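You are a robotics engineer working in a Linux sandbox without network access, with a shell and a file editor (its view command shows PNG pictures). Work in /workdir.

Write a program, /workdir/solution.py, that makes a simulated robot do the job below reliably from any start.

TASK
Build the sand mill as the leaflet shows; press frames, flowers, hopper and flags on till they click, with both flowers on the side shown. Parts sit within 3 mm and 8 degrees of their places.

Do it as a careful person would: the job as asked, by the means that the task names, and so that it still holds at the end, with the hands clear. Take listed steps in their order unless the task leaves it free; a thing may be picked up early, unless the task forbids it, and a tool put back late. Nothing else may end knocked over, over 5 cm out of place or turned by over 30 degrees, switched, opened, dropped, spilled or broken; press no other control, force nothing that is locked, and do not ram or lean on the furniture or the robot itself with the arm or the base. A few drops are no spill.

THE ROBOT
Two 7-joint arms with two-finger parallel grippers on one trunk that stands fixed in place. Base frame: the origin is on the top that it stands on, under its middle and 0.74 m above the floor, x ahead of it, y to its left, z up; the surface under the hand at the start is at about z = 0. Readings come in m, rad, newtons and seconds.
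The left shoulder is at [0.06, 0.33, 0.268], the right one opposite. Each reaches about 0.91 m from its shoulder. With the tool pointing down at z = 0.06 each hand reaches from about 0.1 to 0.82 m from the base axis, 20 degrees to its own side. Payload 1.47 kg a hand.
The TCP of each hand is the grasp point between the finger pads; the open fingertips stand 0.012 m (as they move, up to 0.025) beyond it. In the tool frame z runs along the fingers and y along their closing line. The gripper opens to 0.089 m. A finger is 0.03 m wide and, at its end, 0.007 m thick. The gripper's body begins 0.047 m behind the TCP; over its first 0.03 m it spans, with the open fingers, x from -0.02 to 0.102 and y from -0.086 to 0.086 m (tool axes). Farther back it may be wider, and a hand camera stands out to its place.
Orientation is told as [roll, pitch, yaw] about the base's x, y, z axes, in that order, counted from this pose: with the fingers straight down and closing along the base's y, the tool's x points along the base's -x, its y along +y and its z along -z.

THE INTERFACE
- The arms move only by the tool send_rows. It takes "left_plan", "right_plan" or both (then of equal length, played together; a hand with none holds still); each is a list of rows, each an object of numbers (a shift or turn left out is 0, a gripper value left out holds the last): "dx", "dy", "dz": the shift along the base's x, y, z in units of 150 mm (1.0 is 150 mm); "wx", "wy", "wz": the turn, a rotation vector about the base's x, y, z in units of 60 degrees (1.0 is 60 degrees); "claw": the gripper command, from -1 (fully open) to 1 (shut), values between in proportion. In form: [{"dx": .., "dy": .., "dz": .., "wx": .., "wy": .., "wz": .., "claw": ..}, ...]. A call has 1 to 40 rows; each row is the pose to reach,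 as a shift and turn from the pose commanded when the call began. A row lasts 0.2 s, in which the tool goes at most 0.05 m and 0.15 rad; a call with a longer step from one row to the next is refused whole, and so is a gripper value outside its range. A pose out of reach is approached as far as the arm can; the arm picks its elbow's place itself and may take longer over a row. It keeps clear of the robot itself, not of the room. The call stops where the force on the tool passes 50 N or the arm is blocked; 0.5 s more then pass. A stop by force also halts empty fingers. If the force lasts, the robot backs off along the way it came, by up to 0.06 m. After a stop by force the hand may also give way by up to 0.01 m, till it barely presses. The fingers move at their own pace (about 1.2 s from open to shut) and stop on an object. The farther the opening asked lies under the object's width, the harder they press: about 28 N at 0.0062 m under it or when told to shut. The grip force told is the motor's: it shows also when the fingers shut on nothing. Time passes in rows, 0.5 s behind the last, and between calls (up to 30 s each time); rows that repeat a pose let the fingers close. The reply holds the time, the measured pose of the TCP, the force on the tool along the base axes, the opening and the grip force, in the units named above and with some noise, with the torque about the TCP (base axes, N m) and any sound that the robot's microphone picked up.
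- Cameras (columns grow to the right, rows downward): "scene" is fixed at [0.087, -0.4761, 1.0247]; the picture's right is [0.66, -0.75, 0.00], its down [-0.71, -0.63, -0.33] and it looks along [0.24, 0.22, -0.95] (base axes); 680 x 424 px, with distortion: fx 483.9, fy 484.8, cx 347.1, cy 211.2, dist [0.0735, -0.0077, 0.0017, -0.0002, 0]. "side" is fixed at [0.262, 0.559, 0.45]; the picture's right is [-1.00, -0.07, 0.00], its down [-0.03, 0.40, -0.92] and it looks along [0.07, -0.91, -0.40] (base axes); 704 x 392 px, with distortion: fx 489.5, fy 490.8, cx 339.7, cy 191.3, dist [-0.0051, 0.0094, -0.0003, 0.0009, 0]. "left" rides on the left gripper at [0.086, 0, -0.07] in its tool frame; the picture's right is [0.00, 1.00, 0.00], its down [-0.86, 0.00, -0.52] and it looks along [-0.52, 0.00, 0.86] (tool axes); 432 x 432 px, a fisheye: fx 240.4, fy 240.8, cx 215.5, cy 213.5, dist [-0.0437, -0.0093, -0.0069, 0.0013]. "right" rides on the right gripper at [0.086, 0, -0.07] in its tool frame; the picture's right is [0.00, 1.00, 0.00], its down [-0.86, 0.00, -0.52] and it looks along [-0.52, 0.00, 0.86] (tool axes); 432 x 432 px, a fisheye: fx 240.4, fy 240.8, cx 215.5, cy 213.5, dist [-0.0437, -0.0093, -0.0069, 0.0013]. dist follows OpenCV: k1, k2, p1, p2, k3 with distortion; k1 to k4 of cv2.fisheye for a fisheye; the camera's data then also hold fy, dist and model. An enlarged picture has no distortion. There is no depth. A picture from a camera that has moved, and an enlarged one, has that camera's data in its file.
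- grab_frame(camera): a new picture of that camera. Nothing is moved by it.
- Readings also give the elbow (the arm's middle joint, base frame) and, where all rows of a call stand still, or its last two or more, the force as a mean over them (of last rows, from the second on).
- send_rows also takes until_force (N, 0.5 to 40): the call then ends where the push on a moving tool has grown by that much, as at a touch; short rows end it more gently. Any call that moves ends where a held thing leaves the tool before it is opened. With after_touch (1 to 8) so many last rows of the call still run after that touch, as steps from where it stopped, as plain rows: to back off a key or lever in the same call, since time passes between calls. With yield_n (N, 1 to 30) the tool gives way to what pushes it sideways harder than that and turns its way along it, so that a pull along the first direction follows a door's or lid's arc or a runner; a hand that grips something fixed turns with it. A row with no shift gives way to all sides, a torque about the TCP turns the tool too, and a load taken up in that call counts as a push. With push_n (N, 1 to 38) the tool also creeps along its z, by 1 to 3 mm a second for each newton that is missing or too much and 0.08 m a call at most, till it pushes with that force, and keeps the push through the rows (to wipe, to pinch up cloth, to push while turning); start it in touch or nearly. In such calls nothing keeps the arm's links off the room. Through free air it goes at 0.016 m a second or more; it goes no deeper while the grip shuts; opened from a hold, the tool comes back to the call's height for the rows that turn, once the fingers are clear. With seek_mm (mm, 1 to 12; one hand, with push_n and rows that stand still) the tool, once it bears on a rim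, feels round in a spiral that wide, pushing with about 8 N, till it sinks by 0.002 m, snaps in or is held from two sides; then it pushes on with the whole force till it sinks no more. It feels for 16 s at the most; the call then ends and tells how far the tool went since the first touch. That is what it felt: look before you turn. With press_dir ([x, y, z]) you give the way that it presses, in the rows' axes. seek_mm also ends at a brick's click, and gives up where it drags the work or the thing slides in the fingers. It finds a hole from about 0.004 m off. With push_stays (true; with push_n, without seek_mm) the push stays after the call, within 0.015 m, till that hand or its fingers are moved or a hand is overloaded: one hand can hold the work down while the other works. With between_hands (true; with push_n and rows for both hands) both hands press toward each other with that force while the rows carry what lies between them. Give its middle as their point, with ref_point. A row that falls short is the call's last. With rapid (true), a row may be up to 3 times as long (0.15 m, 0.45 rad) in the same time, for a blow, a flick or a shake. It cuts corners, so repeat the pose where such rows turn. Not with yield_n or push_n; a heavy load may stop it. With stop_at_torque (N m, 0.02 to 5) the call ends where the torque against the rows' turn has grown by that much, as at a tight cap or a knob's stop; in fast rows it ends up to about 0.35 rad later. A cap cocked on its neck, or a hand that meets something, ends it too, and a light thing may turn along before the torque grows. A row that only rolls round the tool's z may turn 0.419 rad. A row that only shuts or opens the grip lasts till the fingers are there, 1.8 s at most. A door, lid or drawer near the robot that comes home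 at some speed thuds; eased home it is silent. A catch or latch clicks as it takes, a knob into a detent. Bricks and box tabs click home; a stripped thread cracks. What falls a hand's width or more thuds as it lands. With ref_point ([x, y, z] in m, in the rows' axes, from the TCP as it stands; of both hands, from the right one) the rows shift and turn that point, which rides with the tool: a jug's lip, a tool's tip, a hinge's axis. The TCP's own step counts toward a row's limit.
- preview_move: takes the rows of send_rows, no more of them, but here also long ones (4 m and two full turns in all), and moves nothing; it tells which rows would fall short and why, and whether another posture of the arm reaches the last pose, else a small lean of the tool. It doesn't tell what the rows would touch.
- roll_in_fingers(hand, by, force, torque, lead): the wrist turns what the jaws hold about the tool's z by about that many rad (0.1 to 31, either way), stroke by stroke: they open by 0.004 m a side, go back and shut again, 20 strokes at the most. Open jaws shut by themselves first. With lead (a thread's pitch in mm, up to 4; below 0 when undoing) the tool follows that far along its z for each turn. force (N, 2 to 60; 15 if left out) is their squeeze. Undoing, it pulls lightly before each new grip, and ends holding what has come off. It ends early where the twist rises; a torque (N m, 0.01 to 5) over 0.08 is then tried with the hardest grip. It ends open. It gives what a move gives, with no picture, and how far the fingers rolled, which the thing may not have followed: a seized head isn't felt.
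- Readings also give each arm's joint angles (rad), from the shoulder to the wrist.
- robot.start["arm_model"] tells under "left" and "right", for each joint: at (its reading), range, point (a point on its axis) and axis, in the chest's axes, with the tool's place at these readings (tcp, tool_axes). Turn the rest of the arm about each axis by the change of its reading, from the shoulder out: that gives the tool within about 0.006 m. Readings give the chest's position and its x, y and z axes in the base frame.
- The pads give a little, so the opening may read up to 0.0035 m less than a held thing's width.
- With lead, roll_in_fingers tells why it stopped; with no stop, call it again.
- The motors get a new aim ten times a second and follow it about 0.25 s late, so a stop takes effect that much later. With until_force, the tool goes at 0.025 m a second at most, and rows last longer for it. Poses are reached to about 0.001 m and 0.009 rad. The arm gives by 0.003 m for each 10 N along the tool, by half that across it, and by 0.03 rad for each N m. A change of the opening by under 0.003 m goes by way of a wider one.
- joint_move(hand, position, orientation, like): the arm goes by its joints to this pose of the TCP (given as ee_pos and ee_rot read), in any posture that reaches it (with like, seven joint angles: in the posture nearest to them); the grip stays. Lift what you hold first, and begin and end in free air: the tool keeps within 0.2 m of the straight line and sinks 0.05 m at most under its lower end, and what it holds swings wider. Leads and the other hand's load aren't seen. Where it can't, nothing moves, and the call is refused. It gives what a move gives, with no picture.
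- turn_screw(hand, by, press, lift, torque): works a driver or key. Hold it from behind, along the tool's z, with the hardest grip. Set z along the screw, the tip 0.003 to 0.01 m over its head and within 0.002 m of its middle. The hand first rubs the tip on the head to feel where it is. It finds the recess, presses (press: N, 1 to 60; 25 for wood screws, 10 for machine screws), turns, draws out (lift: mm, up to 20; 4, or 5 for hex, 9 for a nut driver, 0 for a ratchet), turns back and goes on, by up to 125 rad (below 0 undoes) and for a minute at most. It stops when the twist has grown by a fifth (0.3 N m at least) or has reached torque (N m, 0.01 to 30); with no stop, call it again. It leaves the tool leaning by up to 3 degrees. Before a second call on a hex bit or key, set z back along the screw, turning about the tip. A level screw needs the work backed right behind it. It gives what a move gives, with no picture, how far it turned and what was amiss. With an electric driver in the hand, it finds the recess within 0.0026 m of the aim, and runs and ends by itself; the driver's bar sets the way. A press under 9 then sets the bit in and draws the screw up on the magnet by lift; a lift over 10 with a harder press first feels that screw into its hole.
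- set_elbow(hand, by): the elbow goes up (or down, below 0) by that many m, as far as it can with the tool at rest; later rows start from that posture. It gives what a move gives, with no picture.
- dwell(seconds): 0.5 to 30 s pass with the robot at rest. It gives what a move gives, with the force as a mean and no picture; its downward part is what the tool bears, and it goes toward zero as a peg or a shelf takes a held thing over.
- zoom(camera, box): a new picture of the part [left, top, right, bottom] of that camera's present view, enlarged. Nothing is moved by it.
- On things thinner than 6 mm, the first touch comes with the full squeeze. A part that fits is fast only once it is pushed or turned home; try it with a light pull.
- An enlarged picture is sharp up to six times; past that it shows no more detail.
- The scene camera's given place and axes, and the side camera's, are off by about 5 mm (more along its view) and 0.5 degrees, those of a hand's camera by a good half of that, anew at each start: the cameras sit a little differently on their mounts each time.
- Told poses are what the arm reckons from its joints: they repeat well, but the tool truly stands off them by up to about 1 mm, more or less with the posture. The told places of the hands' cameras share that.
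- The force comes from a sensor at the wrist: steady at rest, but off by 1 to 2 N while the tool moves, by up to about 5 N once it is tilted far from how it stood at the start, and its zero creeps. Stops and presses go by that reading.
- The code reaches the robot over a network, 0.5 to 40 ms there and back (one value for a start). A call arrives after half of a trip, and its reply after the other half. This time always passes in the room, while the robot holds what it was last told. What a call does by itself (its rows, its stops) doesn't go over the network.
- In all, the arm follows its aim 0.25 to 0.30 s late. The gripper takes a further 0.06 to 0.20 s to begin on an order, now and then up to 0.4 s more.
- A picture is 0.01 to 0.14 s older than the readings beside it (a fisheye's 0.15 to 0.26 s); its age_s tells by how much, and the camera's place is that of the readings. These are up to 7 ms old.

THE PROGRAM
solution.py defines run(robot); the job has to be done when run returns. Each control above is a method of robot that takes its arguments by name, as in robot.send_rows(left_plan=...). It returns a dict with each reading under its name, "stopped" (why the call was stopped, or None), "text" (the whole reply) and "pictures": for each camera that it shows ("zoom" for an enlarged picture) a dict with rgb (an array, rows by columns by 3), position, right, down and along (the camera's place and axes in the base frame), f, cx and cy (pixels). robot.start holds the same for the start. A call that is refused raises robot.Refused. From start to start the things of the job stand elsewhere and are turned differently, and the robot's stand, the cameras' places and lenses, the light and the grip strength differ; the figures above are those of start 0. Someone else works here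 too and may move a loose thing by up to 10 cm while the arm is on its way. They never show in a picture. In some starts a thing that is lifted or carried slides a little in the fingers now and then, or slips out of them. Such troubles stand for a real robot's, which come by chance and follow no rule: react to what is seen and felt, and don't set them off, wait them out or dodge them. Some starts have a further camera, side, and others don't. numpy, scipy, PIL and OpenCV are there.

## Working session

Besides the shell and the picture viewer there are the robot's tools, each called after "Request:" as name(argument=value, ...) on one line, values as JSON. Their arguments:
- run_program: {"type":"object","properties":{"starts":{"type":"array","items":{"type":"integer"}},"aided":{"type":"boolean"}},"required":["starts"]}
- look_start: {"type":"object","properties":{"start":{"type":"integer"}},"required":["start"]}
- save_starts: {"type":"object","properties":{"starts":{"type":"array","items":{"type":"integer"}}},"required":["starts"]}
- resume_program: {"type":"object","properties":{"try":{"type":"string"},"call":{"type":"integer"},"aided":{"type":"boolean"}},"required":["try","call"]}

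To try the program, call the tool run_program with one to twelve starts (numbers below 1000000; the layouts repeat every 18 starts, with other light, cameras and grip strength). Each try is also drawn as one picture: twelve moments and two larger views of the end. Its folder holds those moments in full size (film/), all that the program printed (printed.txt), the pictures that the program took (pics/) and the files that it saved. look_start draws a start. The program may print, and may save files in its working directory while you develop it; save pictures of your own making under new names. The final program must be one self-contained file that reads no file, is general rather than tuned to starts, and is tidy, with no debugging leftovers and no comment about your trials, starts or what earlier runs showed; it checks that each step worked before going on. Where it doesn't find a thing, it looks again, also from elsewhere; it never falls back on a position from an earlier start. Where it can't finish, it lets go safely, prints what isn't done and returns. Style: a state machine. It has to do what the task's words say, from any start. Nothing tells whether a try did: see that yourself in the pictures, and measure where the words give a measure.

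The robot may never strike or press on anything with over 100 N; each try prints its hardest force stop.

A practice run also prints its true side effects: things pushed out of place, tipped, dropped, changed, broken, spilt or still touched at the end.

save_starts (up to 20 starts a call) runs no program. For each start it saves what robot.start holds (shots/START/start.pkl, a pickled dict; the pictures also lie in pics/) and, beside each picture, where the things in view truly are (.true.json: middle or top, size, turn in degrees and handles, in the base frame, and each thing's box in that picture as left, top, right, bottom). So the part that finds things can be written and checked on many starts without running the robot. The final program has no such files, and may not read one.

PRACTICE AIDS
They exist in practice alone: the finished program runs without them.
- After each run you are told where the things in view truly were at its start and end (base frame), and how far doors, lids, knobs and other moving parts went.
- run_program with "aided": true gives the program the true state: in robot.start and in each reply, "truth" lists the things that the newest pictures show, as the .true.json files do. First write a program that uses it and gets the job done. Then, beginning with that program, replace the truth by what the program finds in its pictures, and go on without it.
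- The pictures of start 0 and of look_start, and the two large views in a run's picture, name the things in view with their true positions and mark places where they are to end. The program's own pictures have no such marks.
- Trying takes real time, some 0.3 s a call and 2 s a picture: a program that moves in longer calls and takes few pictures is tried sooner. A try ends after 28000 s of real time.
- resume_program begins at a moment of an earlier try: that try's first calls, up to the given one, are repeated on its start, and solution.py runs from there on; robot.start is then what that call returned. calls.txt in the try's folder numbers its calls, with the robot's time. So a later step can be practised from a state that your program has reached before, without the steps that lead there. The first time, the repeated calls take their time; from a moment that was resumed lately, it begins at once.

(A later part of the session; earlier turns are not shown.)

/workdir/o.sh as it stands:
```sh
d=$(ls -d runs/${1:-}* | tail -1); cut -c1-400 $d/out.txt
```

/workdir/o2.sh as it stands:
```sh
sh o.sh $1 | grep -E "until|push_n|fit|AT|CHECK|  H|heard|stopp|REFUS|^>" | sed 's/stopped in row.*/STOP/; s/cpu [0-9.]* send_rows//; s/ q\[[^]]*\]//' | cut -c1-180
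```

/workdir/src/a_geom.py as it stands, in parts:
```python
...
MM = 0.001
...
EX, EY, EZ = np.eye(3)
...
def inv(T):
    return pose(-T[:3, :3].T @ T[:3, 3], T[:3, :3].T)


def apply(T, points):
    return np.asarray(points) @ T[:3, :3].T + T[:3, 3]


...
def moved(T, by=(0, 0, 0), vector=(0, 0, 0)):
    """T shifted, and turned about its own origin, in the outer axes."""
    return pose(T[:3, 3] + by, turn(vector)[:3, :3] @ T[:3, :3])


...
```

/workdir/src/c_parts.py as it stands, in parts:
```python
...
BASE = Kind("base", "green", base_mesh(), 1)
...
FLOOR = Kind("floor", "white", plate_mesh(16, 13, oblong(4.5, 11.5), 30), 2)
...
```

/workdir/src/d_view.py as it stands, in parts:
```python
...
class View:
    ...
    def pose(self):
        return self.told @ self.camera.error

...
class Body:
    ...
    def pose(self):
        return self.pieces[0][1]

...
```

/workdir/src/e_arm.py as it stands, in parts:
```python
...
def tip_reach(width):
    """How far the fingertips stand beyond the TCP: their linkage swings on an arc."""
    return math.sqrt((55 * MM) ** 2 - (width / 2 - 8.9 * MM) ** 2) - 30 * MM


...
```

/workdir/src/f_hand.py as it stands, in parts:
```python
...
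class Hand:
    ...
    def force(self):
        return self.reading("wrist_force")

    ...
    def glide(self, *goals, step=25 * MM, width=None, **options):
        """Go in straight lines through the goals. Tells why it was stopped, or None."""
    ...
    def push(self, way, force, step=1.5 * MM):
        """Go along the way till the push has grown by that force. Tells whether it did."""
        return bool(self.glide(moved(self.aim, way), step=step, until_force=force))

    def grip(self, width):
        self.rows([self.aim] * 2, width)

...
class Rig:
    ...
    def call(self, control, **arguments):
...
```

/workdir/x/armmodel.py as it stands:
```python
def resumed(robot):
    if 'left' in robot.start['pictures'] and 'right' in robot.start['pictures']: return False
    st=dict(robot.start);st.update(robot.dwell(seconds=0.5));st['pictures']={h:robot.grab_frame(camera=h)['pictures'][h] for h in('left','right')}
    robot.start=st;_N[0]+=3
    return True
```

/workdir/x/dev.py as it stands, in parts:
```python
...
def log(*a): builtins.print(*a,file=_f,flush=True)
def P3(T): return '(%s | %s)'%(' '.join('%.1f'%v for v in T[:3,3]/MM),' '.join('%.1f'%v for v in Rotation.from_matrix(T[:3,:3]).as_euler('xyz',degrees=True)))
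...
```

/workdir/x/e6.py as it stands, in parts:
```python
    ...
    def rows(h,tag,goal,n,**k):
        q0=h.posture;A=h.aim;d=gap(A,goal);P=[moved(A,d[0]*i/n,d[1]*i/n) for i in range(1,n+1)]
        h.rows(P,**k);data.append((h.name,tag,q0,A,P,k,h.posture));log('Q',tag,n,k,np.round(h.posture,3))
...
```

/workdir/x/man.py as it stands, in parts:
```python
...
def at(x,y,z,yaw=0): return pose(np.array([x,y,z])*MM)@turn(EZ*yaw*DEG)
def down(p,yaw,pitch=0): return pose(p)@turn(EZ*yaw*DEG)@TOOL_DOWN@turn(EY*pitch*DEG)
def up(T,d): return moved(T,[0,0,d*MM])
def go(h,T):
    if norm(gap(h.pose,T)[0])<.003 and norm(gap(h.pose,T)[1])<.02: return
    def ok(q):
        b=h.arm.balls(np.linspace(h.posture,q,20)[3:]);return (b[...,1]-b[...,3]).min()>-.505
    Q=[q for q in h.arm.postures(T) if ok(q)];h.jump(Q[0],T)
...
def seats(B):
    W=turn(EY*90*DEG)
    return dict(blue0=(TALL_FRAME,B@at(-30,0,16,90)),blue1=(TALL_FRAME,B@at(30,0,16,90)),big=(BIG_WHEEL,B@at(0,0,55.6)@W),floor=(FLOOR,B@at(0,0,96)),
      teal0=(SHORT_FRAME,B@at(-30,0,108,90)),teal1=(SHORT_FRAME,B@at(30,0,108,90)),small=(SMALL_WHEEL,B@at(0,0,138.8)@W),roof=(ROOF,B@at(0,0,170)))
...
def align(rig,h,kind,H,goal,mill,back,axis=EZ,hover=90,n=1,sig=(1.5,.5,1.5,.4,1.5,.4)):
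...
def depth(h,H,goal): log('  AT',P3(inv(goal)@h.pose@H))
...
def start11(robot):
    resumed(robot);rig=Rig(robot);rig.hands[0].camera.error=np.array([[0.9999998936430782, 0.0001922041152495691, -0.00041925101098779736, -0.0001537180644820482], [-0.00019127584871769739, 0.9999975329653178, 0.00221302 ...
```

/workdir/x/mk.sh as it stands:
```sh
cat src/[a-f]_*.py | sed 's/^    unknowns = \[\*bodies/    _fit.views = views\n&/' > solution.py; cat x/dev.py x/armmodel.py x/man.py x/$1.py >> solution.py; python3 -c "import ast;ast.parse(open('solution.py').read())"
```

View /workdir/start0/pics/000_scene.png

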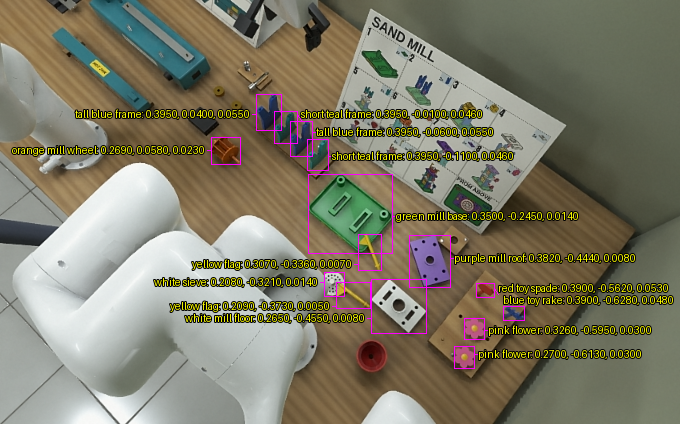

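```bash
cd /workdir && sh o.sh 012 | cut -c1-260; ls runs/012*; ls runs/011*; sh o2.sh 011 | tail -90
```

```text
> seated [-0.19, -0.44, 0.32] [-0.67, 0.1, 0.16]
   #5 t=190.2 cpu 0.0 grab_frame right 
> [('green mill base', [0.315, -0.055, 0.014]), ('white mill floor', [0.315, -0.054, 0.104]), ('tall blue frame', [0.314, -0.025, 0.055]), ('tall blue frame', [0.317, -0.085, 0.055])]
   #6 t=191.3 cpu 0.0 send_rows left  (315.2 -54.8 125.6 | 0.1 0.0 93.1) F[-0.3, -0.4, 0.0] M[0.07, -0.03, 0.0] w58.0/28 q[1.03 0.11 -0.05 2.22 0.01 0.81 -0.54]
> floor up [-0.32, -0.36, -0.35] [-0.73, 0.1, 0.19]
   #8 t=192.8 cpu 0.0 grab_frame right 
> [('green mill base', [0.315, -0.055, 0.014]), ('white mill floor', [0.315, -0.054, 0.11]), ('tall blue frame', [0.314, -0.025, 0.055]), ('tall blue frame', [0.317, -0.085, 0.055])]
   #9 t=197.2 cpu 0.0 send_rows left  (315.5 295.6 224.9 | 0.1 -0.1 93.2) F[-0.2, -0.8, -0.2] M[0.12, -0.03, 0.01] w58.0/27 q[0.68 -0.86 -0.44 2.67 -0.34 1.29 -1.04]
   #10 t=198.9 cpu 0.0 joint_move right  (316.9 -84.6 226.1 | 0.1 -0.1 -176.9) F[-0.1, 0.2, 0.0] M[-0.03, -0.03, -0.01] w88.8/0 q[0.76 -0.38 0.00 2.42 0.00 1.10 0.71] dq 0.00
   #11 t=200.1 cpu 0.0 send_rows right  (317.1 -85.2 155.5 | -0.1 -0.2 -177.0) F[0.0, 0.1, -0.4] M[-0.02, 0.0, -0.01] w24.8/0 q[0.75 -0.29 0.01 2.56 0.01 0.87 0.70]
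   #12 t=201.0 cpu 0.0 send_rows right  (319.0 -83.5 110.0 | -0.5 0.3 -177.0) F[1.3, 0.8, 6.5] M[0.07, -0.15, -0.03] w25.3/0 q[0.74 -0.18 0.02 2.62 0.01 0.70 0.70] heard: snap
   #13 t=206.7 cpu 0.0 send_rows right  (319.1 -84.2 112.0 | -0.9 0.6 -177.1) F[-0.3, -3.0, 12.3] M[0.26, -0.14, 0.03] w9.7/28 q[0.74 -0.20 0.02 2.63 0.01 0.69 0.70]
   #14 t=208.0 cpu 0.0 send_rows right  (316.8 -85.3 112.1 | -0.6 0.4 -177.2) F[0.5, 0.4, 0.7] M[0.26, -0.23, -0.07] w9.7/28 q[0.74 -0.20 0.02 2.63 0.01 0.70 0.70]
> frame up [-0.02, -0.49, -0.23] [0.34, 0.24, 0.82]
   #16 t=209.5 cpu 0.0 grab_frame right 
> [('green mill base', [0.311, -0.056, 0.014]), ('white mill floor', [0.315, 0.296, 0.21]), ('tall blue frame', [0.31, -0.027, 0.055]), ('tall blue frame', [0.313, -0.086, 0.055])]
calls.txt
film
film.png
out.txt
pics
printed.txt
solution.py
calls.txt
film
film.png
fit001.jpg
fit002.jpg
fit003.jpg
fit004.jpg
fit005.jpg
fit006.jpg
fit007.jpg
fit008.jpg
fit009.jpg
fit010.jpg
fit011.jpg
fit012.jpg
fit013.jpg
fit014.jpg
fit015.jpg
fit016.jpg
out.txt
pics
printed.txt
solution.py
  fit1 floor score 0.76 n 462 (184.0 -161.9 -0.2 | -0.0 0.0 -100.1) moved [0.02 -0.88 -0.17 | 0.01 0.00 -0.06] 0.1s
  H (-0.1 -0.6 24.8 | 180.0 -0.0 -0.1)
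  fit2 floor score 0.77 n 462 (161.3 -72.9 -0.2 | -0.0 0.0 -102.4) moved [-0.73 0.08 -0.16 | 0.01 -0.00 0.65] 0.1s
  H (-0.4 -0.0 23.3 | -179.9 -0.0 -0.1)
  fit3 floor score 0.69 n 732 (314.9 -55.6 105.1 | 0.1 -0.0 -86.7) moved [-0.02 -0.74 -4.62 | -0.02 -0.06 -0.02] 0.3s
  fit3 base score 0.64 n 956 (315.4 -55.0 0.1 | 0.0 0.0 -86.9) moved [0.55 -0.02 0.39 | 0.00 -0.00 -0.01] 0.3s
  H (0.4 -0.3 27.9 | -179.8 0.1 -0.2) other view [-0.16 0.30 -1.73 | -0.10 0.03 0.11]
   #26 t=184.6  left until_force=3 (315.3 -54.7 123.8 | 0.0 0.0 93.1) F[-0.1, -0.4, 0.9] M[0.04, -0.05, 0.0] w58.0/27 heard: pop, pop STOP
  AT (0.1 0.3 -0.2 | 0.2 -0.1 0.2)
   #27 t=186.8  left until_force=10 (315.4 -54.9 123.9 | 0.0 0.0 93.1) F[0.2, -0.3, 0.8] M[0.03, -0.02, 0.0] w58.0/27 STOP
  AT (0.3 0.3 -0.1 | 0.2 -0.1 0.2)
  fit4 floor score 0.75 n 991 (314.9 -54.9 95.4 | 0.2 0.0 -86.6) moved [-0.49 0.14 -0.73 | 0.04 -0.23 0.27] 0.4s
  fit4 base score 0.66 n 922 (315.1 -55.0 0.3 | -0.0 -0.0 -86.9) moved [-0.27 0.03 0.19 | -0.00 0.00 0.00] 0.4s
  CHECK floor (-0.1 -0.2 -0.9 | 0.2 0.0 0.3)
  fit5 teal frame score 0.76 n 214 (394.9 190.1 16.2 | 0.0 0.3 0.1) moved [-0.12 0.11 -0.76 | 0.04 0.31 0.06] 0.1s
  H (-0.0 0.1 55.1 | -179.8 -0.4 -0.3)
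  fit6 teal frame score 0.74 n 371 (314.1 -24.9 122.9 | 0.0 -0.4 2.7) moved [0.20 0.37 -1.03 | 0.09 -0.41 -0.18] 0.5s
  fit6 base score 0.68 n 1538 (315.3 -54.5 0.1 | -0.0 -0.0 -87.1) moved [0.26 0.44 -0.17 | -0.01 0.01 -0.16] 0.5s
  H (0.2 -0.2 56.2 | -179.8 -0.0 -0.1) other view [-0.22 -0.39 -2.45 | -0.01 0.08 0.02]
   #50 t=217.4  left until_force=3 (313.9 -25.0 163.6 | 0.1 0.3 -177.3) F[-0.2, 0.0, 0.8] M[0.05, 0.04, 0.0] w8.0/28 heard: snap STOP
  AT (0.5 -0.4 -0.7 | 0.1 -0.3 -0.2)
   #51 t=220.2  left until_force=20 (315.4 -27.0 163.4 | 0.6 0.1 -177.4) F[-1.6, 1.6, 13.9] M[0.15, 0.0, 0.0] w8.0/28
  AT (1.7 -2.9 -0.9 | -0.4 -0.1 -0.2)
  fit7 teal frame score 0.78 n 519 (313.8 -26.6 107.1 | 0.0 -0.2 2.9) moved [-0.03 -2.05 -0.99 | 0.06 -0.22 -0.04] 0.4s
  fit7 base score 0.68 n 1282 (315.5 -56.8 -0.0 | -0.0 -0.0 -87.3) moved [0.15 -2.21 -0.11 | -0.00 0.00 -0.28] 0.4s
  CHECK teal frame (-0.3 0.2 -0.9 | 0.1 -0.2 0.2)
  fit8 teal frame score 0.77 n 214 (395.0 90.1 16.3 | 0.0 0.4 0.0) moved [-0.01 0.12 -0.70 | 0.02 0.35 0.04] 0.1s
  H (-0.2 -0.0 55.5 | -180.0 -0.4 0.2)
  fit9 teal frame score 0.76 n 361 (316.8 -86.4 123.4 | -0.0 -0.3 2.5) moved [0.04 0.61 -0.87 | 0.17 -0.22 0.12] 0.5s
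  fit9 base score 0.68 n 2161 (315.7 -57.1 0.0 | -0.0 -0.0 -87.4) moved [0.23 -0.39 0.02 | -0.01 -0.01 -0.06] 0.5s
  H (-0.1 -0.3 56.3 | -179.9 -0.0 0.2) other view [0.93 -0.10 -2.56 | -0.04 0.29 0.09]
   #73 t=248.3  left until_force=3 (317.4 -87.5 164.1 | 0.1 0.3 -177.4) F[-0.2, -0.4, 0.6] M[0.13, 0.05, 0.03] w8.0/28 heard: snap STOP
  AT (0.4 -0.2 -0.2 | -0.0 -0.3 -0.1)
   #74 t=251.1  left until_force=20 (318.4 -89.8 163.5 | 0.3 0.1 -177.4) F[-2.0, 0.2, 14.2] M[0.26, 0.17, 0.05] w8.0/28
  AT (1.1 -2.8 -0.8 | -0.2 -0.1 -0.1)
  fit10 teal frame score 0.78 n 511 (316.8 -87.8 107.1 | 0.1 0.1 2.7) moved [-0.25 -0.70 -0.94 | 0.10 0.14 0.08] 0.5s
  fit10 base score 0.66 n 1912 (315.6 -58.1 0.0 | 0.0 -0.0 -87.2) moved [-0.09 -0.99 -0.00 | -0.01 -0.01 0.17] 0.5s
  CHECK teal frame (-0.2 0.3 -0.9 | 0.1 0.1 -0.1)
  fit11 orange wheel score 0.81 n 312 (213.3 218.1 22.9 | -90.1 0.0 -160.1) moved [0.18 -0.03 -0.65 | 0.08 0.03 -0.08] 0.1s
  H (0.4 -0.2 8.8 | 89.9 -0.2 90.1)
  fit12 orange wheel score 0.72 n 503 (315.5 -58.4 191.3 | -89.9 0.4 -176.9) moved [-0.47 -0.42 0.08 | -0.06 -0.00 0.28] 0.6s
  fit12 base score 0.65 n 1642 (316.2 -58.5 -0.1 | 0.0 -0.0 -87.3) moved [0.60 -0.36 -0.09 | -0.00 -0.01 -0.05] 0.6s
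  H (0.7 0.3 8.6 | 90.1 -0.2 89.7) other view [0.56 0.42 -2.79 | -0.07 0.21 0.05]
   #96 t=281.4  left until_force=2 (316.6 -57.9 147.1 | -0.2 0.0 92.3) F[-0.3, 0.0, 0.4] M[0.03, -0.03, 0.02] w44.9/28 STOP
  AT (-0.2 0.2 0.3 | 0.0 0.1 0.2)
  fit13 orange wheel score 0.78 n 423 (316.3 -58.5 138.2 | -90.3 0.3 -177.5) moved [0.15 -0.13 -0.50 | 0.35 -0.10 -0.21] 0.6s
  fit13 base score 0.66 n 1865 (316.4 -58.8 -0.1 | 0.0 -0.0 -87.6) moved [0.18 -0.30 -0.04 | 0.01 -0.01 -0.32] 0.6s
  CHECK orange wheel (0.0 0.5 -0.2 | -0.3 -0.1 0.1)
  fit14 roof score 0.80 n 390 (357.7 -218.1 0.3 | 0.0 0.0 -6.2) moved [0.65 -0.12 0.34 | 0.02 0.03 -0.18] 0.1s
  H (-0.0 -0.2 23.0 | -179.9 0.1 -0.2)
  fit15 roof score 0.77 n 691 (315.4 -59.1 179.7 | 0.0 -0.3 -87.6) moved [-1.15 -0.36 -3.79 | -0.08 0.04 -0.21] 0.6s
  fit15 base score 0.53 n 779 (315.7 -57.9 0.1 | 0.0 -0.0 -87.3) moved [-0.69 0.88 0.25 | -0.00 -0.01 0.35] 0.6s
  H (0.2 0.8 26.9 | -180.0 0.3 -0.1) other view [-0.40 -0.35 1.50 | 0.02 -0.04 -0.13]
   #118 t=310.2  right until_force=3 (316.6 -57.2 199.6 | 0.1 0.0 92.3) F[-0.4, 0.3, 0.7] M[-0.06, -0.03, 0.0] w58.0/28 STOP
  AT (-0.3 0.2 2.5 | -0.1 -0.2 -0.3)
   #119 t=312.5  right until_force=10 (316.6 -57.2 199.6 | 0.0 0.0 92.3) F[0.2, 0.0, 0.7] M[0.0, -0.03, -0.01] w58.0/27 STOP
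  AT (-0.3 0.2 2.5 | -0.0 -0.2 -0.3)
  fit16 roof score 0.78 n 786 (316.0 -57.3 170.6 | 0.1 -0.1 -87.3) moved [0.36 0.50 0.42 | -0.02 -0.09 0.00] 0.6s
  fit16 base score 0.60 n 541 (316.1 -58.2 0.7 | 0.0 -0.0 -87.2) moved [0.37 -0.28 0.61 | -0.01 -0.01 0.04] 0.6s
  CHECK roof (-0.8 0.1 -0.2 | 0.1 -0.0 -0.0)
```

```bash
cd /workdir && grep -n -i "heard\|snap\|pop" runs/011*/calls.txt | cut -c1-300; sed -n 150,162p runs/011*/calls.txt | cut -c1-220; cat runs/011*/printed.txt | cut -c1-300 | tail -40; sh o2.sh 009 | head -60
```

```text
150 178.7 s send_rows
151 179.7 s dwell
152 179.7 s zoom
153 179.7 s zoom
154 181.1 s send_rows
155 184.6 s send_rows
156 186.8 s send_rows
157 187.5 s send_rows
158 188.8 s send_rows
159 190.1 s send_rows
160 191.1 s dwell
161 191.1 s zoom
162 191.1 s zoom
  fit1 floor score 0.81 n 462 (184.4 -160.1 0.3 | -0.0 -0.0 -100.2) moved [0.40 0.91 0.34 | -0.04 0.03 -0.21] 0.1s
  H (0.0 0.1 24.2 | 180.0 0.0 179.8)
   #12 t=168.6  right  (182.5 -161.0 144.4 | -0.1 -0.6 -100.1) F[-0.1, 0.2, 0.1] M[-0.02, -0.02, 0.0] w0.0/22 the right forearm leant on something, up to 72 N hardest press of base
```

View /workdir/runs/012_start11/film.png

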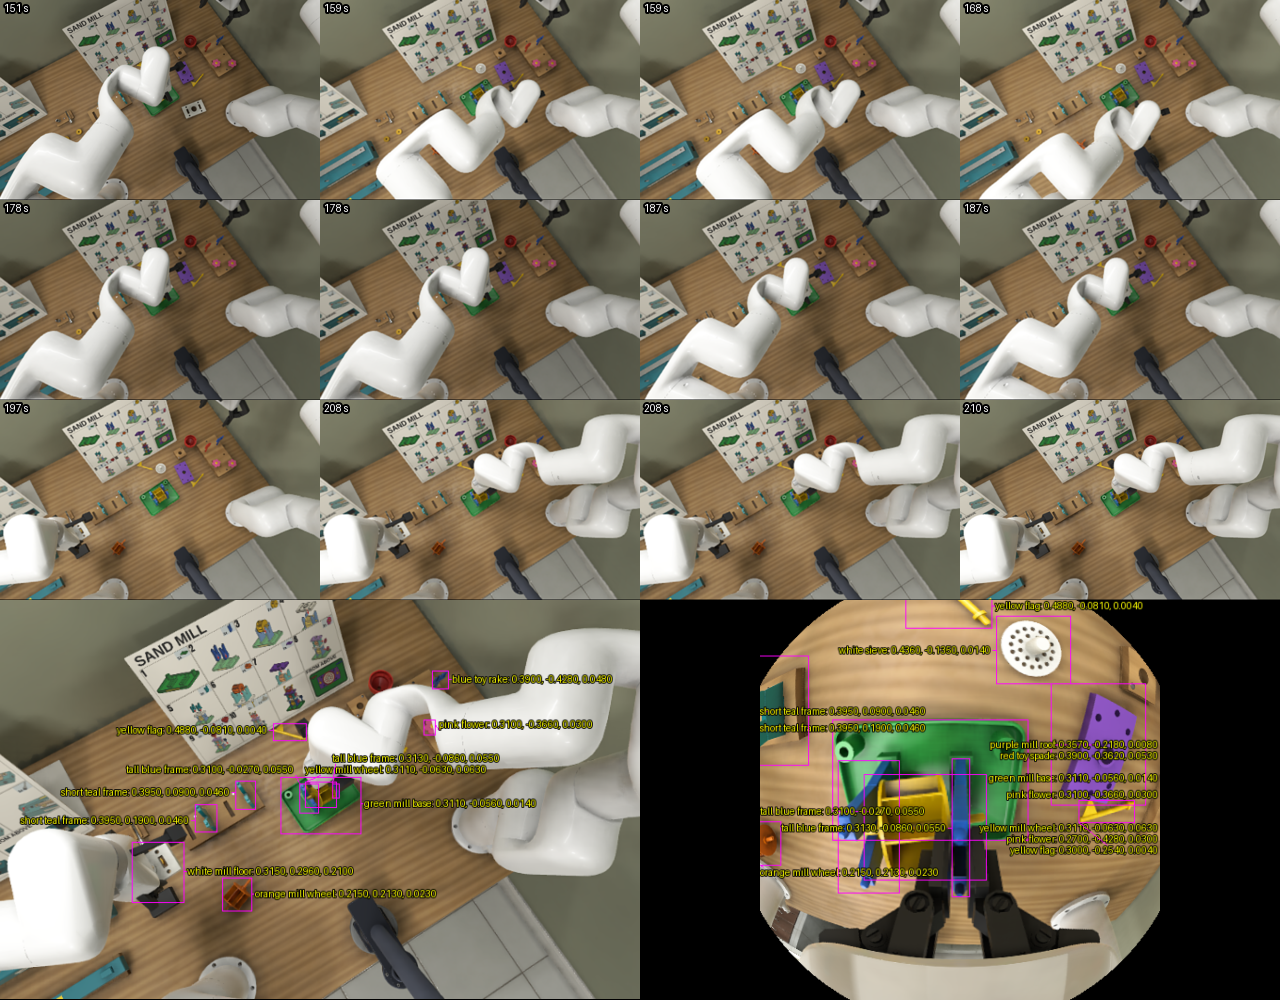

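```bash
cd /workdir && cat > x/e7.py <<'EOF'
def run(robot):
    rig=start11(robot);L,R=rig.hands
    def show(tag):
        T=rig.call('grab_frame',camera='right')['truth'];T=T['things'] if isinstance(T,dict) else T
        log('>',tag,[(t['name'][:10],t['centre'],t['tilt']) for t in T if 'base' in t['name'] or 'blue frame' in t['name']])
    L.glide(up(L.aim,15),step=.002)
    L.glide(up(L.aim,40),moved(L.aim,[-.1,.2,.04]),moved(L.aim,[-.0,.35,.1]))
    B=at(315.2,-55,0,-86.9);G=down(apply(B,[.040,0,.100]),93.1)
    go(R,up(G,120));R.glide(up(G,50),width=.075);R.glide(G,step=.008);R.grip(0);show('gripped')
    for z in (1,2,3,5,8):
        R.rows([up(G,z)]*3)
    show('pulled')
    for z in (3,2,1,0,-1,-2,-3,-4,-1,2,5):
        R.rows([up(G,z)]*3)
    show('pulled again')
EOF
sh x/mk.sh e7
```

```text
(no output)
```

Request:
resume_program(try="011_start11", call=157, aided=true)

```text
start 11: the program ran to its end; ended at 220 s after 28 calls; force stops 0; side effects: mill floor is still touched; mill lower is still touched; picture: runs/013_start11/film.png
truly, at the start (base frame, m): green mill base middle [0.315, -0.055, 0.014], turned -87.0 degrees; white mill floor middle [0.184, -0.161, 0.008], turned -100.0 degrees; purple mill roof middle [0.357, -0.218, 0.008], turned -6.0 degrees; yellow mill wheel middle [0.291, 0.095, 0.031], turned -175.0 degrees; orange mill wheel middle [0.215, 0.213, 0.023], turned -160.0 degrees; red toy spade middle [0.39, -0.362, 0.053], turned -90.0 degrees; blue toy rake middle [0.39, -0.428, 0.048], turned -90.0 degrees; white sieve middle [0.436, -0.135, 0.014], turned -66.0 degrees; tall blue frame middle [0.395, 0.24, 0.055], turned -90.0 degrees; short teal frame middle [0.395, 0.19, 0.046], turned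 -90.0 degrees; tall blue frame middle [0.395, 0.14, 0.055], turned -90.0 degrees; short teal frame middle [0.395, 0.09, 0.046], turned -90.0 degrees; pink flower middle [0.31, -0.366, 0.03], turned -105.0 degrees; yellow flag middle [0.488, -0.081, 0.004], turned -30.0 degrees; pink flower middle [0.27, -0.428, 0.03], turned -90.0 degrees; yellow flag middle [0.3, -0.254, 0.004], turned 38.0 degrees
truly, at the end (base frame, m): green mill base middle [0.316, -0.055, 0.019], turned -87.0 degrees; white mill floor middle [0.314, 0.296, 0.219], turned -87.0 degrees; purple mill roof middle [0.357, -0.218, 0.008], turned -6.0 degrees; yellow mill wheel middle [0.316, -0.061, 0.061], turned -175.0 degrees; orange mill wheel middle [0.215, 0.213, 0.023], turned -160.0 degrees; red toy spade middle [0.39, -0.362, 0.053], turned -90.0 degrees; blue toy rake middle [0.39, -0.428, 0.048], turned -90.0 degrees; white sieve middle [0.436, -0.135, 0.014], turned -66.0 degrees; tall blue frame middle [0.314, -0.025, 0.059], turned -87.0 degrees; short teal frame middle [0.395, 0.19, 0.046], turned -90.0 degrees; tall blue frame middle [0.317, -0.085, 0.059], turned -87.0 degrees; short teal frame middle [0.395, 0.09, 0.046], turned -90.0 degrees; pink flower middle [0.31, -0.366, 0.03], turned -105.0 degrees; yellow flag middle [0.488, -0.081, 0.004], turned -30.0 degrees; pink flower middle [0.27, -0.428, 0.03], turned -90.0 degrees; yellow flag middle [0.3, -0.254, 0.004], turned 38.0 degrees
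```

```bash
cd /workdir && sh o.sh | sed 's/ q\[[^]]*\]//; s/cpu [0-9.]* //' | cut -c1-220
```

```text
   #4 t=190.8 send_rows left  (315.2 -54.4 134.4 | 0.1 0.0 93.1) F[-0.4, -0.2, -0.4] M[0.04, -0.06, 0.01] w58.0/27
   #5 t=195.2 send_rows left  (314.9 296.0 234.1 | 0.1 -0.0 93.2) F[0.0, -0.9, -0.1] M[0.13, 0.02, 0.01] w58.0/27
   #6 t=197.1 joint_move right  (316.8 -94.1 219.6 | 0.0 0.1 93.0) F[-0.3, 0.3, -0.1] M[-0.05, -0.05, 0.0] w88.8/0 dq 0.04
   #7 t=198.2 send_rows right  (316.9 -95.1 149.8 | 0.1 0.2 93.0) F[-0.1, 0.0, -0.2] M[0.0, -0.02, -0.01] w74.7/0
   #8 t=200.2 send_rows right  (317.3 -95.1 99.9 | 0.1 0.1 93.0) F[0.0, 0.3, 0.1] M[-0.05, -0.01, -0.01] w74.7/0
   #9 t=201.7 send_rows right  (317.2 -95.0 100.1 | 0.0 0.1 93.0) F[-0.3, 0.2, 0.0] M[-0.04, -0.04, 0.0] w55.7/28
   #10 t=201.7 grab_frame right 
> gripped [('green mill', [0.315, -0.055, 0.014], 0), ('tall blue ', [0.314, -0.025, 0.055], 0), ('tall blue ', [0.317, -0.085, 0.055], 0)]
   #11 t=202.8 send_rows right  (317.2 -95.3 100.6 | 0.0 0.2 93.0) F[-0.1, 0.2, -0.2] M[-0.08, -0.03, -0.01] w55.7/28 heard: snap
   #12 t=204.0 send_rows right  (317.2 -95.3 101.0 | 0.1 0.3 93.0) F[-0.2, 0.2, -0.4] M[-0.11, -0.02, -0.01] w55.7/27
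   #13 t=205.1 send_rows right  (317.6 -94.6 102.1 | 0.1 0.3 93.0) F[-0.1, 0.0, -2.4] M[-0.07, -0.01, -0.01] w55.7/28
   #14 t=206.2 send_rows right  (317.3 -94.9 104.5 | 0.1 0.3 93.0) F[-0.1, 0.1, -2.1] M[-0.09, -0.02, -0.01] w55.7/27
   #15 t=207.3 send_rows right  (317.3 -94.7 107.9 | 0.1 0.3 93.0) F[-0.4, 0.1, -2.1] M[-0.1, -0.06, -0.01] w55.7/28
   #16 t=207.3 grab_frame right 
> pulled [('green mill', [0.315, -0.055, 0.022], 0), ('tall blue ', [0.314, -0.025, 0.062], 0), ('tall blue ', [0.317, -0.085, 0.062], 0)]
   #17 t=208.5 send_rows right  (317.0 -95.1 103.3 | -0.1 0.1 93.0) F[-0.2, 0.2, -2.1] M[-0.11, -0.03, 0.0] w55.7/27
   #18 t=209.6 send_rows right  (317.2 -95.2 101.4 | -0.1 0.1 93.0) F[0.0, 0.1, -2.1] M[-0.09, 0.0, -0.01] w55.7/27
   #19 t=210.7 send_rows right  (317.1 -95.2 101.0 | -0.1 0.1 93.0) F[-0.1, 0.1, -2.1] M[-0.09, -0.03, 0.0] w55.7/28
   #20 t=211.9 send_rows right  (317.4 -95.1 100.3 | 0.0 -0.1 93.0) F[-0.1, -0.1, -1.1] M[-0.02, 0.02, 0.0] w55.7/28
   #21 t=213.0 send_rows right  (317.6 -94.9 100.2 | 0.0 -0.1 93.0) F[-0.4, -0.3, 2.5] M[-0.04, 0.04, 0.02] w55.7/28
   #22 t=214.1 send_rows right  (317.7 -94.8 100.2 | 0.0 -0.1 93.1) F[-1.5, -1.1, 4.9] M[-0.05, 0.06, 0.02] w55.7/27
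   #23 t=215.2 send_rows right  (317.7 -94.8 100.1 | 0.0 -0.2 93.1) F[-1.1, -1.0, 4.9] M[-0.04, 0.09, 0.02] w55.7/28
   #24 t=216.4 send_rows right  (317.9 -94.5 100.0 | 0.0 -0.2 93.1) F[-1.8, -1.7, 7.2] M[-0.02, 0.12, 0.03] w55.7/27
   #25 t=217.5 send_rows right  (317.6 -94.9 100.0 | -0.0 -0.2 93.0) F[-0.2, 0.8, 2.7] M[0.03, 0.03, -0.01] w55.7/28
   #26 t=218.6 send_rows right  (317.5 -94.9 101.5 | -0.1 0.1 93.0) F[-0.4, 0.2, -2.1] M[-0.11, -0.06, 0.0] w55.7/27
   #27 t=219.8 send_rows right  (317.5 -95.1 104.8 | -0.1 0.0 93.0) F[-0.2, 0.0, -2.2] M[-0.08, -0.04, -0.01] w55.7/28
   #28 t=219.8 grab_frame right 
> pulled again [('green mill', [0.316, -0.055, 0.019], 0), ('tall blue ', [0.314, -0.025, 0.059], 0), ('tall blue ', [0.317, -0.085, 0.059], 0)]
```

```bash
cd /workdir && cat > x/e7.py <<'EOF'
def run(robot):
    log(robot.start['text'][-600:])
    rig=start11(robot);L,R=rig.hands
    def show(tag):
        T=rig.call('grab_frame',camera='right')['truth'];T=T['things'] if isinstance(T,dict) else T
        log('>',tag,[(t['name'][:10],t['centre'],t['tilt']) for t in T if 'base' in t['name'] or 'blue frame' in t['name']])
    S=L.aim;log(P3(S));R0=R.aim
    L.glide(up(S,15),step=.002)
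    L.glide(up(S,55),moved(S,[-.1,.2,.055]),moved(S,[-.0,.35,.1]))
    B=at(315.2,-55,0,-86.9)
    for x in(.04,-.04):
        G=down(apply(B,[x,0,.100]),93.1)
        go(R,up(G,70));R.glide(up(G,50),width=.075);R.glide(G,step=.008);R.grip(0)
        for z in (-.5,-1,-2,0,.3,.6,1,0): R.rows([up(G,z)]*3)
        R.grip(.075);R.glide(up(G,70))
    go(R,R0)
    L.glide(moved(S,[-.1,.2,.055]),up(S,55))
    mill=[(BASE,B)]+[seats(B)[k] for k in('blue0','blue1','big')]
    goal=seats(B)['floor'][1];H=inv(S)@goal
    H,goal=align(rig,L,FLOOR,H,goal,mill,11,hover=55,sig=(1.5,.5,3,.3,.7,.3))
    for z in (8,7,6,5,3,2,1,0,-1,-2,-3,-4,0,5,11): L.rows([up(goal,z)@inv(H)]*3);depth(L,H,goal)
    L.push(-EZ*.015,3,step=.001);depth(L,H,goal)
    L.glide(up(goal,11)@inv(H),step=.002)
    L.push(-EZ*.015,10,step=.003);depth(L,H,goal)
EOF
sh x/mk.sh e7
```

```text
(no output)
```

Request:
resume_program(try="011_start11", call=157, aided=true)

```text
start 11: the program ran to its end; ended at 264 s after 58 calls; force stops 0; side effects: mill floor is still touched; picture: runs/014_start11/film.png
truly, at the start (base frame, m): green mill base middle [0.315, -0.055, 0.014], turned -87.0 degrees; white mill floor middle [0.184, -0.161, 0.008], turned -100.0 degrees; purple mill roof middle [0.357, -0.218, 0.008], turned -6.0 degrees; yellow mill wheel middle [0.291, 0.095, 0.031], turned -175.0 degrees; orange mill wheel middle [0.215, 0.213, 0.023], turned -160.0 degrees; red toy spade middle [0.39, -0.362, 0.053], turned -90.0 degrees; blue toy rake middle [0.39, -0.428, 0.048], turned -90.0 degrees; white sieve middle [0.436, -0.135, 0.014], turned -66.0 degrees; tall blue frame middle [0.395, 0.24, 0.055], turned -90.0 degrees; short teal frame middle [0.395, 0.19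, 0.046], turned -90.0 degrees; tall blue frame middle [0.395, 0.14, 0.055], turned -90.0 degrees; short teal frame middle [0.395, 0.09, 0.046], turned -90.0 degrees; pink flower middle [0.31, -0.366, 0.03], turned -105.0 degrees; yellow flag middle [0.488, -0.081, 0.004], turned -30.0 degrees; pink flower middle [0.27, -0.428, 0.03], turned -90.0 degrees; yellow flag middle [0.3, -0.254, 0.004], turned 38.0 degrees
truly, at the end (base frame, m): green mill base middle [0.316, -0.055, 0.014], turned -87.0 degrees; white mill floor middle [0.317, -0.055, 0.104], turned -87.0 degrees; purple mill roof middle [0.357, -0.218, 0.008], turned -6.0 degrees; yellow mill wheel middle [0.316, -0.061, 0.056], turned -177.0 degrees; orange mill wheel middle [0.215, 0.213, 0.023], turned -160.0 degrees; red toy spade middle [0.39, -0.362, 0.053], turned -90.0 degrees; blue toy rake middle [0.39, -0.428, 0.048], turned -90.0 degrees; white sieve middle [0.436, -0.135, 0.014], turned -66.0 degrees; tall blue frame middle [0.315, -0.025, 0.054], turned -87.0 degrees; short teal frame middle [0.395, 0.19, 0.046], turned -90.0 degrees; tall blue frame middle [0.318, -0.085, 0.055], turned -87.0 degrees; short teal frame middle [0.395, 0.09, 0.046], turned -90.0 degrees; pink flower middle [0.31, -0.366, 0.03], turned -105.0 degrees; yellow flag middle [0.488, -0.081, 0.004], turned -30.0 degrees; pink flower middle [0.27, -0.428, 0.03], turned -90.0 degrees; yellow flag middle [0.3, -0.254, 0.004], turned 38.0 degrees
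```

```bash
cd /workdir && sh o.sh | sed 's/ q\[[^]]*\]//; s/cpu [0-9.]* //; s/send_rows//' | cut -c1-200
```

```text
8
left_finger_force: 27.4
left_joint angles: [1.033, 0.126, -0.049, 2.225, 0.01, 0.791, -0.539]
left_elbow: [0.108, 0.2549, 0.5519]
right_ee_pos: [0.3851, -0.3142, 0.373]
right_ee_rot: [-0.004, -0.295, 1.836]
right_wrist_force: [-0.8, 0.0, 0.2]
right_moment: [0.01, -0.1, -0.05]
right_width: 0.0888
right_finger_force: 0.1
right_joint angles: [-0.138, -0.429, -0.016, 2.047, 0.264, 1.641, 1.157]
right_elbow: [-0.0139, -0.321, 0.5561]
left joints allow a turn about the tool's z of: [2.443, -3.665]
chest position: [0.0003, -0.0, 0.268]
chest axes: [[1.0, 0.0, 0.0], [0.0, 1.0, 0.0], [0.0, 0.0, 1.0]]
(314.7 -55.1 119.1 | 179.9 0.0 -86.9)
   #4 t=190.8  left  (315.4 -54.5 134.5 | 0.1 0.0 93.1) F[-0.1, -0.2, -0.1] M[0.04, -0.01, 0.01] w58.0/27
   #5 t=195.2  left  (315.9 295.6 219.4 | 0.1 -0.0 93.2) F[0.0, -0.7, 0.1] M[0.11, 0.01, 0.02] w58.0/27
   #6 t=197.1 joint_move right  (317.1 -95.0 169.9 | 0.1 0.2 93.1) F[-0.4, 0.2, -0.3] M[-0.04, -0.07, -0.01] w88.8/0 dq 0.04
   #7 t=198.4  right  (316.9 -94.9 149.8 | 0.0 0.0 93.1) F[0.1, -0.1, 0.0] M[0.01, 0.01, -0.01] w74.7/0
   #8 t=200.3  right  (317.2 -95.2 100.3 | 0.1 0.0 93.1) F[-0.3, 0.3, 0.0] M[-0.05, -0.04, -0.01] w74.7/0
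   #9 t=201.8  right  (317.1 -95.3 100.4 | 0.1 0.0 93.1) F[-0.2, 0.1, -0.1] M[-0.03, -0.03, 0.0] w55.7/27
   #10 t=202.9  right  (317.2 -95.2 100.3 | 0.1 0.0 93.1) F[-0.8, -0.2, 2.2] M[-0.06, -0.02, 0.0] w55.7/28
   #11 t=204.1  right  (317.3 -95.2 100.3 | 0.1 0.0 93.1) F[-0.6, -0.1, 2.4] M[-0.03, -0.02, 0.0] w55.7/27
   #12 t=205.2  right  (317.4 -95.0 100.3 | 0.1 -0.1 93.1) F[-1.4, -1.1, 4.7] M[-0.01, 0.03, 0.01] w55.7/28 heard: snap
   #13 t=206.3  right  (317.4 -95.0 100.4 | 0.1 0.0 93.1) F[-0.4, -0.1, 0.6] M[0.03, -0.01, 0.01] w55.7/28
   #14 t=207.4  right  (317.4 -95.0 100.5 | 0.1 0.0 93.1) F[-0.5, -0.2, 0.5] M[0.02, -0.02, 0.01] w55.7/28
   #15 t=208.6  right  (317.4 -95.0 100.5 | 0.1 0.0 93.1) F[-0.5, -0.2, 0.4] M[0.01, -0.02, 0.01] w55.7/28
   #16 t=209.7  right  (317.3 -95.1 100.8 | 0.1 0.1 93.1) F[-0.1, 0.1, 0.0] M[-0.07, -0.02, 0.0] w55.7/28
   #17 t=210.8  right  (317.6 -94.9 100.4 | 0.0 0.0 93.1) F[-0.3, -0.1, 1.6] M[0.02, -0.01, 0.01] w55.7/27
   #18 t=212.2  right  (317.4 -95.1 100.2 | 0.1 0.0 93.1) F[-0.3, 0.2, -0.2] M[-0.04, -0.04, -0.01] w75.2/0
   #19 t=213.3  right  (316.8 -95.4 169.8 | 0.0 -0.1 93.1) F[-0.2, 0.2, -0.2] M[-0.03, -0.04, -0.01] w75.2/0
   #20 t=214.4 joint_move right  (312.5 -15.0 169.9 | 0.1 0.0 93.2) F[0.2, -0.1, 0.0] M[0.01, 0.03, -0.01] w75.2/0 dq 0.04
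   #21 t=215.1  right  (312.8 -15.0 150.0 | 0.1 0.0 93.1) F[-0.1, 0.1, -0.2] M[-0.03, 0.0, 0.0] w75.2/0
   #22 t=217.0  right  (313.1 -14.9 99.7 | 0.1 0.0 93.1) F[-0.3, 0.2, -0.1] M[-0.04, -0.05, 0.0] w75.2/0
   #23 t=219.0  right  (313.1 -14.8 100.0 | 0.1 0.0 93.1) F[-0.3, 0.1, 0.1] M[-0.02, -0.05, 0.0] w55.7/28
   #24 t=220.1  right  (313.1 -14.8 100.0 | 0.1 0.0 93.1) F[-0.4, 0.2, 0.1] M[-0.04, -0.05, -0.01] w55.7/28
   #25 t=221.2  right  (313.2 -14.7 100.0 | 0.1 0.0 93.1) F[-0.8, -0.2, 2.3] M[-0.07, -0.03, -0.01] w55.7/28
   #26 t=222.3  right  (313.5 -14.6 100.1 | 0.1 0.0 93.1) F[-1.1, -1.1, 4.7] M[-0.12, 0.0, -0.01] w55.7/28 heard: snap
   #27 t=223.5  right  (312.9 -15.4 100.1 | 0.1 -0.1 93.1) F[-0.3, 0.4, 0.3] M[0.01, -0.06, 0.0] w55.7/28
   #28 t=224.6  right  (312.9 -15.4 100.1 | 0.1 -0.1 93.1) F[-0.4, 0.1, 0.2] M[0.01, -0.06, 0.0] w55.7/27
   #29 t=225.7  right  (312.9 -15.4 100.1 | 0.1 0.0 93.1) F[-0.5, 0.1, 0.3] M[0.0, -0.06, 0.0] w55.7/28
   #30 t=226.8  right  (312.8 -15.5 100.6 | 0.1 -0.2 93.1) F[-0.3, 0.2, -0.1] M[0.04, -0.04, -0.01] w55.7/28
   #31 t=228.0  right  (313.0 -15.4 100.2 | 0.1 0.0 93.1) F[-0.4, 0.3, -0.1] M[-0.05, -0.01, -0.01] w55.7/28
   #32 t=229.3  right  (313.0 -15.4 100.2 | 0.1 0.0 93.1) F[-0.1, 0.3, 0.0] M[-0.05, -0.02, -0.01] w75.2/0
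   #33 t=230.4  right  (312.5 -15.4 170.3 | 0.0 -0.1 93.1) F[-0.2, 0.4, -0.2] M[-0.05, -0.03, -0.01] w75.2/0
   #34 t=232.6 joint_move right  (384.9 -314.7 373.8 | -0.4 -16.8 105.1) F[-0.5, -0.2, 0.2] M[0.02, -0.08, -0.04] w75.2/0 dq 0.00
   #35 t=236.5  left  (315.4 -54.7 174.0 | 0.1 -0.1 93.1) F[-0.2, -0.4, 0.3] M[0.07, -0.04, 0.0] w58.0/28
   #36 t=237.4  left  (315.2 -55.0 132.9 | 0.1 -0.1 93.2) F[0.0, -0.5, -0.1] M[0.08, 0.01, 0.02] w58.0/28
   #38 t=238.4 zoom left 
   #39 t=238.4 zoom right 
  fit1 floor score 0.73 n 720 (315.0 -55.3 109.5 | 0.1 0.1 -86.8) moved [-0.70 -0.42 -0.30 | 0.03 -0.08 -0.00] 0.5s
  fit1 base score 0.64 n 1010 (315.7 -55.5 0.0 | 0.0 -0.0 -86.9) moved [0.49 -0.47 0.02 | -0.00 -0.00 -0.04] 0.5s
  H (0.3 0.2 23.8 | -179.8 -0.1 -0.1) other view [0.20 -0.46 -2.88 | -0.02 0.08 0.07]
   #40 t=240.0  left  (316.7 -55.0 130.8 | 0.1 -0.1 92.6) F[0.1, -0.4, 0.0] M[0.07, 0.01, 0.02] w58.0/27
   #41 t=241.1  left  (316.4 -55.1 127.9 | 0.1 -0.1 92.6) F[0.2, -0.4, 0.1] M[0.05, 0.01, 0.03] w58.0/27
  AT (-0.1 0.5 8.1 | 0.1 0.3 -0.4)
   #42 t=242.2  left  (316.4 -55.2 126.5 | 0.1 -0.1 92.6) F[-0.3, -0.3, 0.0] M[0.06, -0.05, 0.02] w58.0/27
  AT (-0.0 0.5 6.7 | 0.1 0.3 -0.4)
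   #43 t=243.3  left  (316.5 -54.8 125.5 | 0.1 -0.1 92.6) F[0.0, -0.4, -0.2] M[0.08, -0.01, 0.02] w58.0/28
  AT (-0.4 0.6 5.7 | 0.1 0.3 -0.4)
   #44 t=244.5  left  (316.6 -54.9 125.6 | 0.1 -0.1 92.6) F[0.2, -0.2, -0.2] M[0.05, 0.02, 0.02] w58.0/28
  AT (-0.3 0.7 5.8 | 0.1 0.3 -0.4)
   #45 t=245.6  left  (316.3 -55.1 122.5 | 0.1 -0.1 92.6) F[0.2, -0.3, 0.0] M[0.04, 0.03, 0.0] w58.0/27 heard: pop
  AT (-0.1 0.4 2.7 | 0.1 0.3 -0.4)
   #46 t=246.7  left  (316.2 -54.9 121.3 | 0.1 -0.1 92.6) F[-0.1, -0.5, 0.0] M[0.09, 0.0, 0.02] w58.0/27
  AT (-0.3 0.3 1.5 | 0.1 0.3 -0.4)
   #47 t=247.9  left  (316.2 -54.9 121.2 | 0.1 -0.1 92.6) F[-0.2, -0.3, 0.0] M[0.05, -0.02, 0.02] w58.0/27
  AT (-0.3 0.3 1.4 | 0.1 0.3 -0.4)
   #48 t=249.0  left  (316.1 -55.2 120.0 | 0.1 -0.1 92.6) F[0.0, -0.6, -0.1] M[0.09, 0.01, 0.01] w58.0/27 heard: pop
  AT (-0.0 0.2 0.2 | 0.1 0.3 -0.4)
   #49 t=250.1  left  (316.2 -55.2 119.1 | 0.1 0.0 92.6) F[0.0, -0.3, 0.7] M[0.02, -0.03, 0.02] w58.0/27
  AT (0.0 0.3 -0.7 | 0.1 0.1 -0.4)
   #50 t=251.2  left  (316.3 -55.4 119.1 | 0.1 0.0 92.6) F[-0.6, -0.4, 2.9] M[0.04, -0.04, 0.02] w58.0/28
  AT (0.2 0.4 -0.7 | 0.1 0.1 -0.4)
   #51 t=252.4  left  (316.3 -55.7 119.0 | 0.1 0.0 92.6) F[-0.9, 0.2, 4.6] M[0.05, 0.0, 0.02] w58.0/28
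  AT (0.5 0.4 -0.8 | 0.1 0.1 -0.4)
   #52 t=253.5  left  (316.6 -55.7 119.0 | 0.1 0.0 92.6) F[-1.7, 0.1, 6.4] M[0.09, 0.07, 0.03] w58.0/27
  AT (0.5 0.7 -0.8 | 0.1 0.1 -0.4)
   #53 t=254.6  left  (316.2 -54.6 119.8 | 0.1 -0.1 92.6) F[-0.1, -0.6, -0.2] M[0.09, -0.03, 0.01] w58.0/27
  AT (-0.6 0.3 -0.0 | 0.1 0.3 -0.4)
   #54 t=255.8  left  (316.2 -54.9 125.0 | 0.1 -0.1 92.6) F[-0.1, -0.5, -0.4] M[0.07, -0.02, 0.02] w58.0/27
  AT (-0.3 0.3 5.2 | 0.1 0.3 -0.4)
   #55 t=256.9  left  (316.1 -54.5 130.9 | 0.1 -0.1 92.6) F[0.1, -0.5, -0.3] M[0.08, 0.0, 0.02] w58.0/28
  AT (-0.7 0.2 11.1 | 0.1 0.3 -0.4)
   #56 t=260.4  left until_force=3 (316.4 -55.3 119.0 | 0.1 0.0 92.6) F[-0.4, -0.4, 1.0] M[0.07, -0.04, 0.03] w58.0/27 stopped in row 15 (left hand): the force on the tool changed by as much as was as
  AT (0.1 0.5 -0.8 | 0.1 0.1 -0.4)
   #57 t=262.1  left  (316.4 -55.4 130.9 | 0.1 -0.1 92.6) F[-0.2, -0.4, -0.5] M[0.07, -0.04, 0.01] w58.0/27
   #58 t=263.7  left until_force=10 (316.6 -55.8 119.1 | 0.1 0.1 92.6) F[-1.5, 1.0, 6.5] M[0.12, 0.04, 0.01] w58.0/28 heard: snap
  AT (0.7 0.7 -0.7 | 0.1 0.0 -0.4)
```

```bash
cd /workdir
cat > x/e7.py <<'EOF'
def run(robot):
    rig=start11(robot);L,R=rig.hands
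    S=L.aim;R0=R.aim
    L.glide(up(S,15),step=.002)
    L.glide(up(S,55),moved(S,[-.1,.2,.055]),moved(S,[-.0,.35,.1]))
    B=at(315.2,-55,0,-86.9);w=.035
    def tip(x,y,z): return down(apply(B,np.array([x,y,z])*MM)+EZ*tip_reach(w),93.1)
    def st(x,y,z):
        R.rows([tip(x,y,z)]*3);t=rig.readings['text']
        log('>',(x,y,z),np.round(apply(inv(B),R.pose[:3,3]-EZ*tip_reach(w))/MM,1),np.round(R.force@B[:3,:3],1),re.findall('heard.*',t))
    def press():
        R.glide(up(R.aim,20),tip(30,0,108),step=.008)
        for z in (103,102,101,100,98,96,108): st(30,0,z)
    go(R,tip(30,0,160));R.glide(tip(30,0,130),width=w);press()
    R.glide(tip(55,0,110),tip(55,0,90),step=.008)
    for x in (50,49,48.5,48,47.5,47,46,45,55): st(x,0,90)
    press()
    R.glide(tip(40,0,112),tip(40,58,112),tip(40,58,90),step=.008)
    for y in (53,52,51.5,51,50.5,50,49,48,58): st(40,y,90)
    press()
EOF
sh x/mk.sh e7
```

```text
(no output)
```

Request:
resume_program(try="011_start11", call=157)

```text
start 11: the program ran to its end; ended at 255 s after 51 calls; force stops 0; side effects: mill floor is still touched; picture: runs/015_start11/film.png
truly, at the start (base frame, m): green mill base middle [0.315, -0.055, 0.014], turned -87.0 degrees; white mill floor middle [0.184, -0.161, 0.008], turned -100.0 degrees; purple mill roof middle [0.357, -0.218, 0.008], turned -6.0 degrees; yellow mill wheel middle [0.291, 0.095, 0.031], turned -175.0 degrees; orange mill wheel middle [0.215, 0.213, 0.023], turned -160.0 degrees; red toy spade middle [0.39, -0.362, 0.053], turned -90.0 degrees; blue toy rake middle [0.39, -0.428, 0.048], turned -90.0 degrees; white sieve middle [0.436, -0.135, 0.014], turned -66.0 degrees; tall blue frame middle [0.395, 0.24, 0.055], turned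 -90.0 degrees; short teal frame middle [0.395, 0.19, 0.046], turned -90.0 degrees; tall blue frame middle [0.395, 0.14, 0.055], turned -90.0 degrees; short teal frame middle [0.395, 0.09, 0.046], turned -90.0 degrees; pink flower middle [0.31, -0.366, 0.03], turned -105.0 degrees; yellow flag middle [0.488, -0.081, 0.004], turned -30.0 degrees; pink flower middle [0.27, -0.428, 0.03], turned -90.0 degrees; yellow flag middle [0.3, -0.254, 0.004], turned 38.0 degrees
truly, at the end (base frame, m): green mill base middle [0.316, -0.053, 0.014], turned -87.0 degrees; white mill floor middle [0.315, 0.296, 0.204], turned -87.0 degrees; purple mill roof middle [0.357, -0.218, 0.008], turned -6.0 degrees; yellow mill wheel middle [0.316, -0.059, 0.056], turned -177.0 degrees; orange mill wheel middle [0.215, 0.213, 0.023], turned -160.0 degrees; red toy spade middle [0.39, -0.362, 0.053], turned -90.0 degrees; blue toy rake middle [0.39, -0.428, 0.048], turned -90.0 degrees; white sieve middle [0.436, -0.135, 0.014], turned -66.0 degrees; tall blue frame middle [0.314, -0.023, 0.055], turned -87.0 degrees; short teal frame middle [0.395, 0.19, 0.046], turned -90.0 degrees; tall blue frame middle [0.318, -0.083, 0.055], turned -86.0 degrees; short teal frame middle [0.395, 0.09, 0.046], turned -90.0 degrees; pink flower middle [0.31, -0.366, 0.03], turned -105.0 degrees; yellow flag middle [0.488, -0.081, 0.004], turned -30.0 degrees; pink flower middle [0.27, -0.428, 0.03], turned -90.0 degrees; yellow flag middle [0.3, -0.254, 0.004], turned 38.0 degrees
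```

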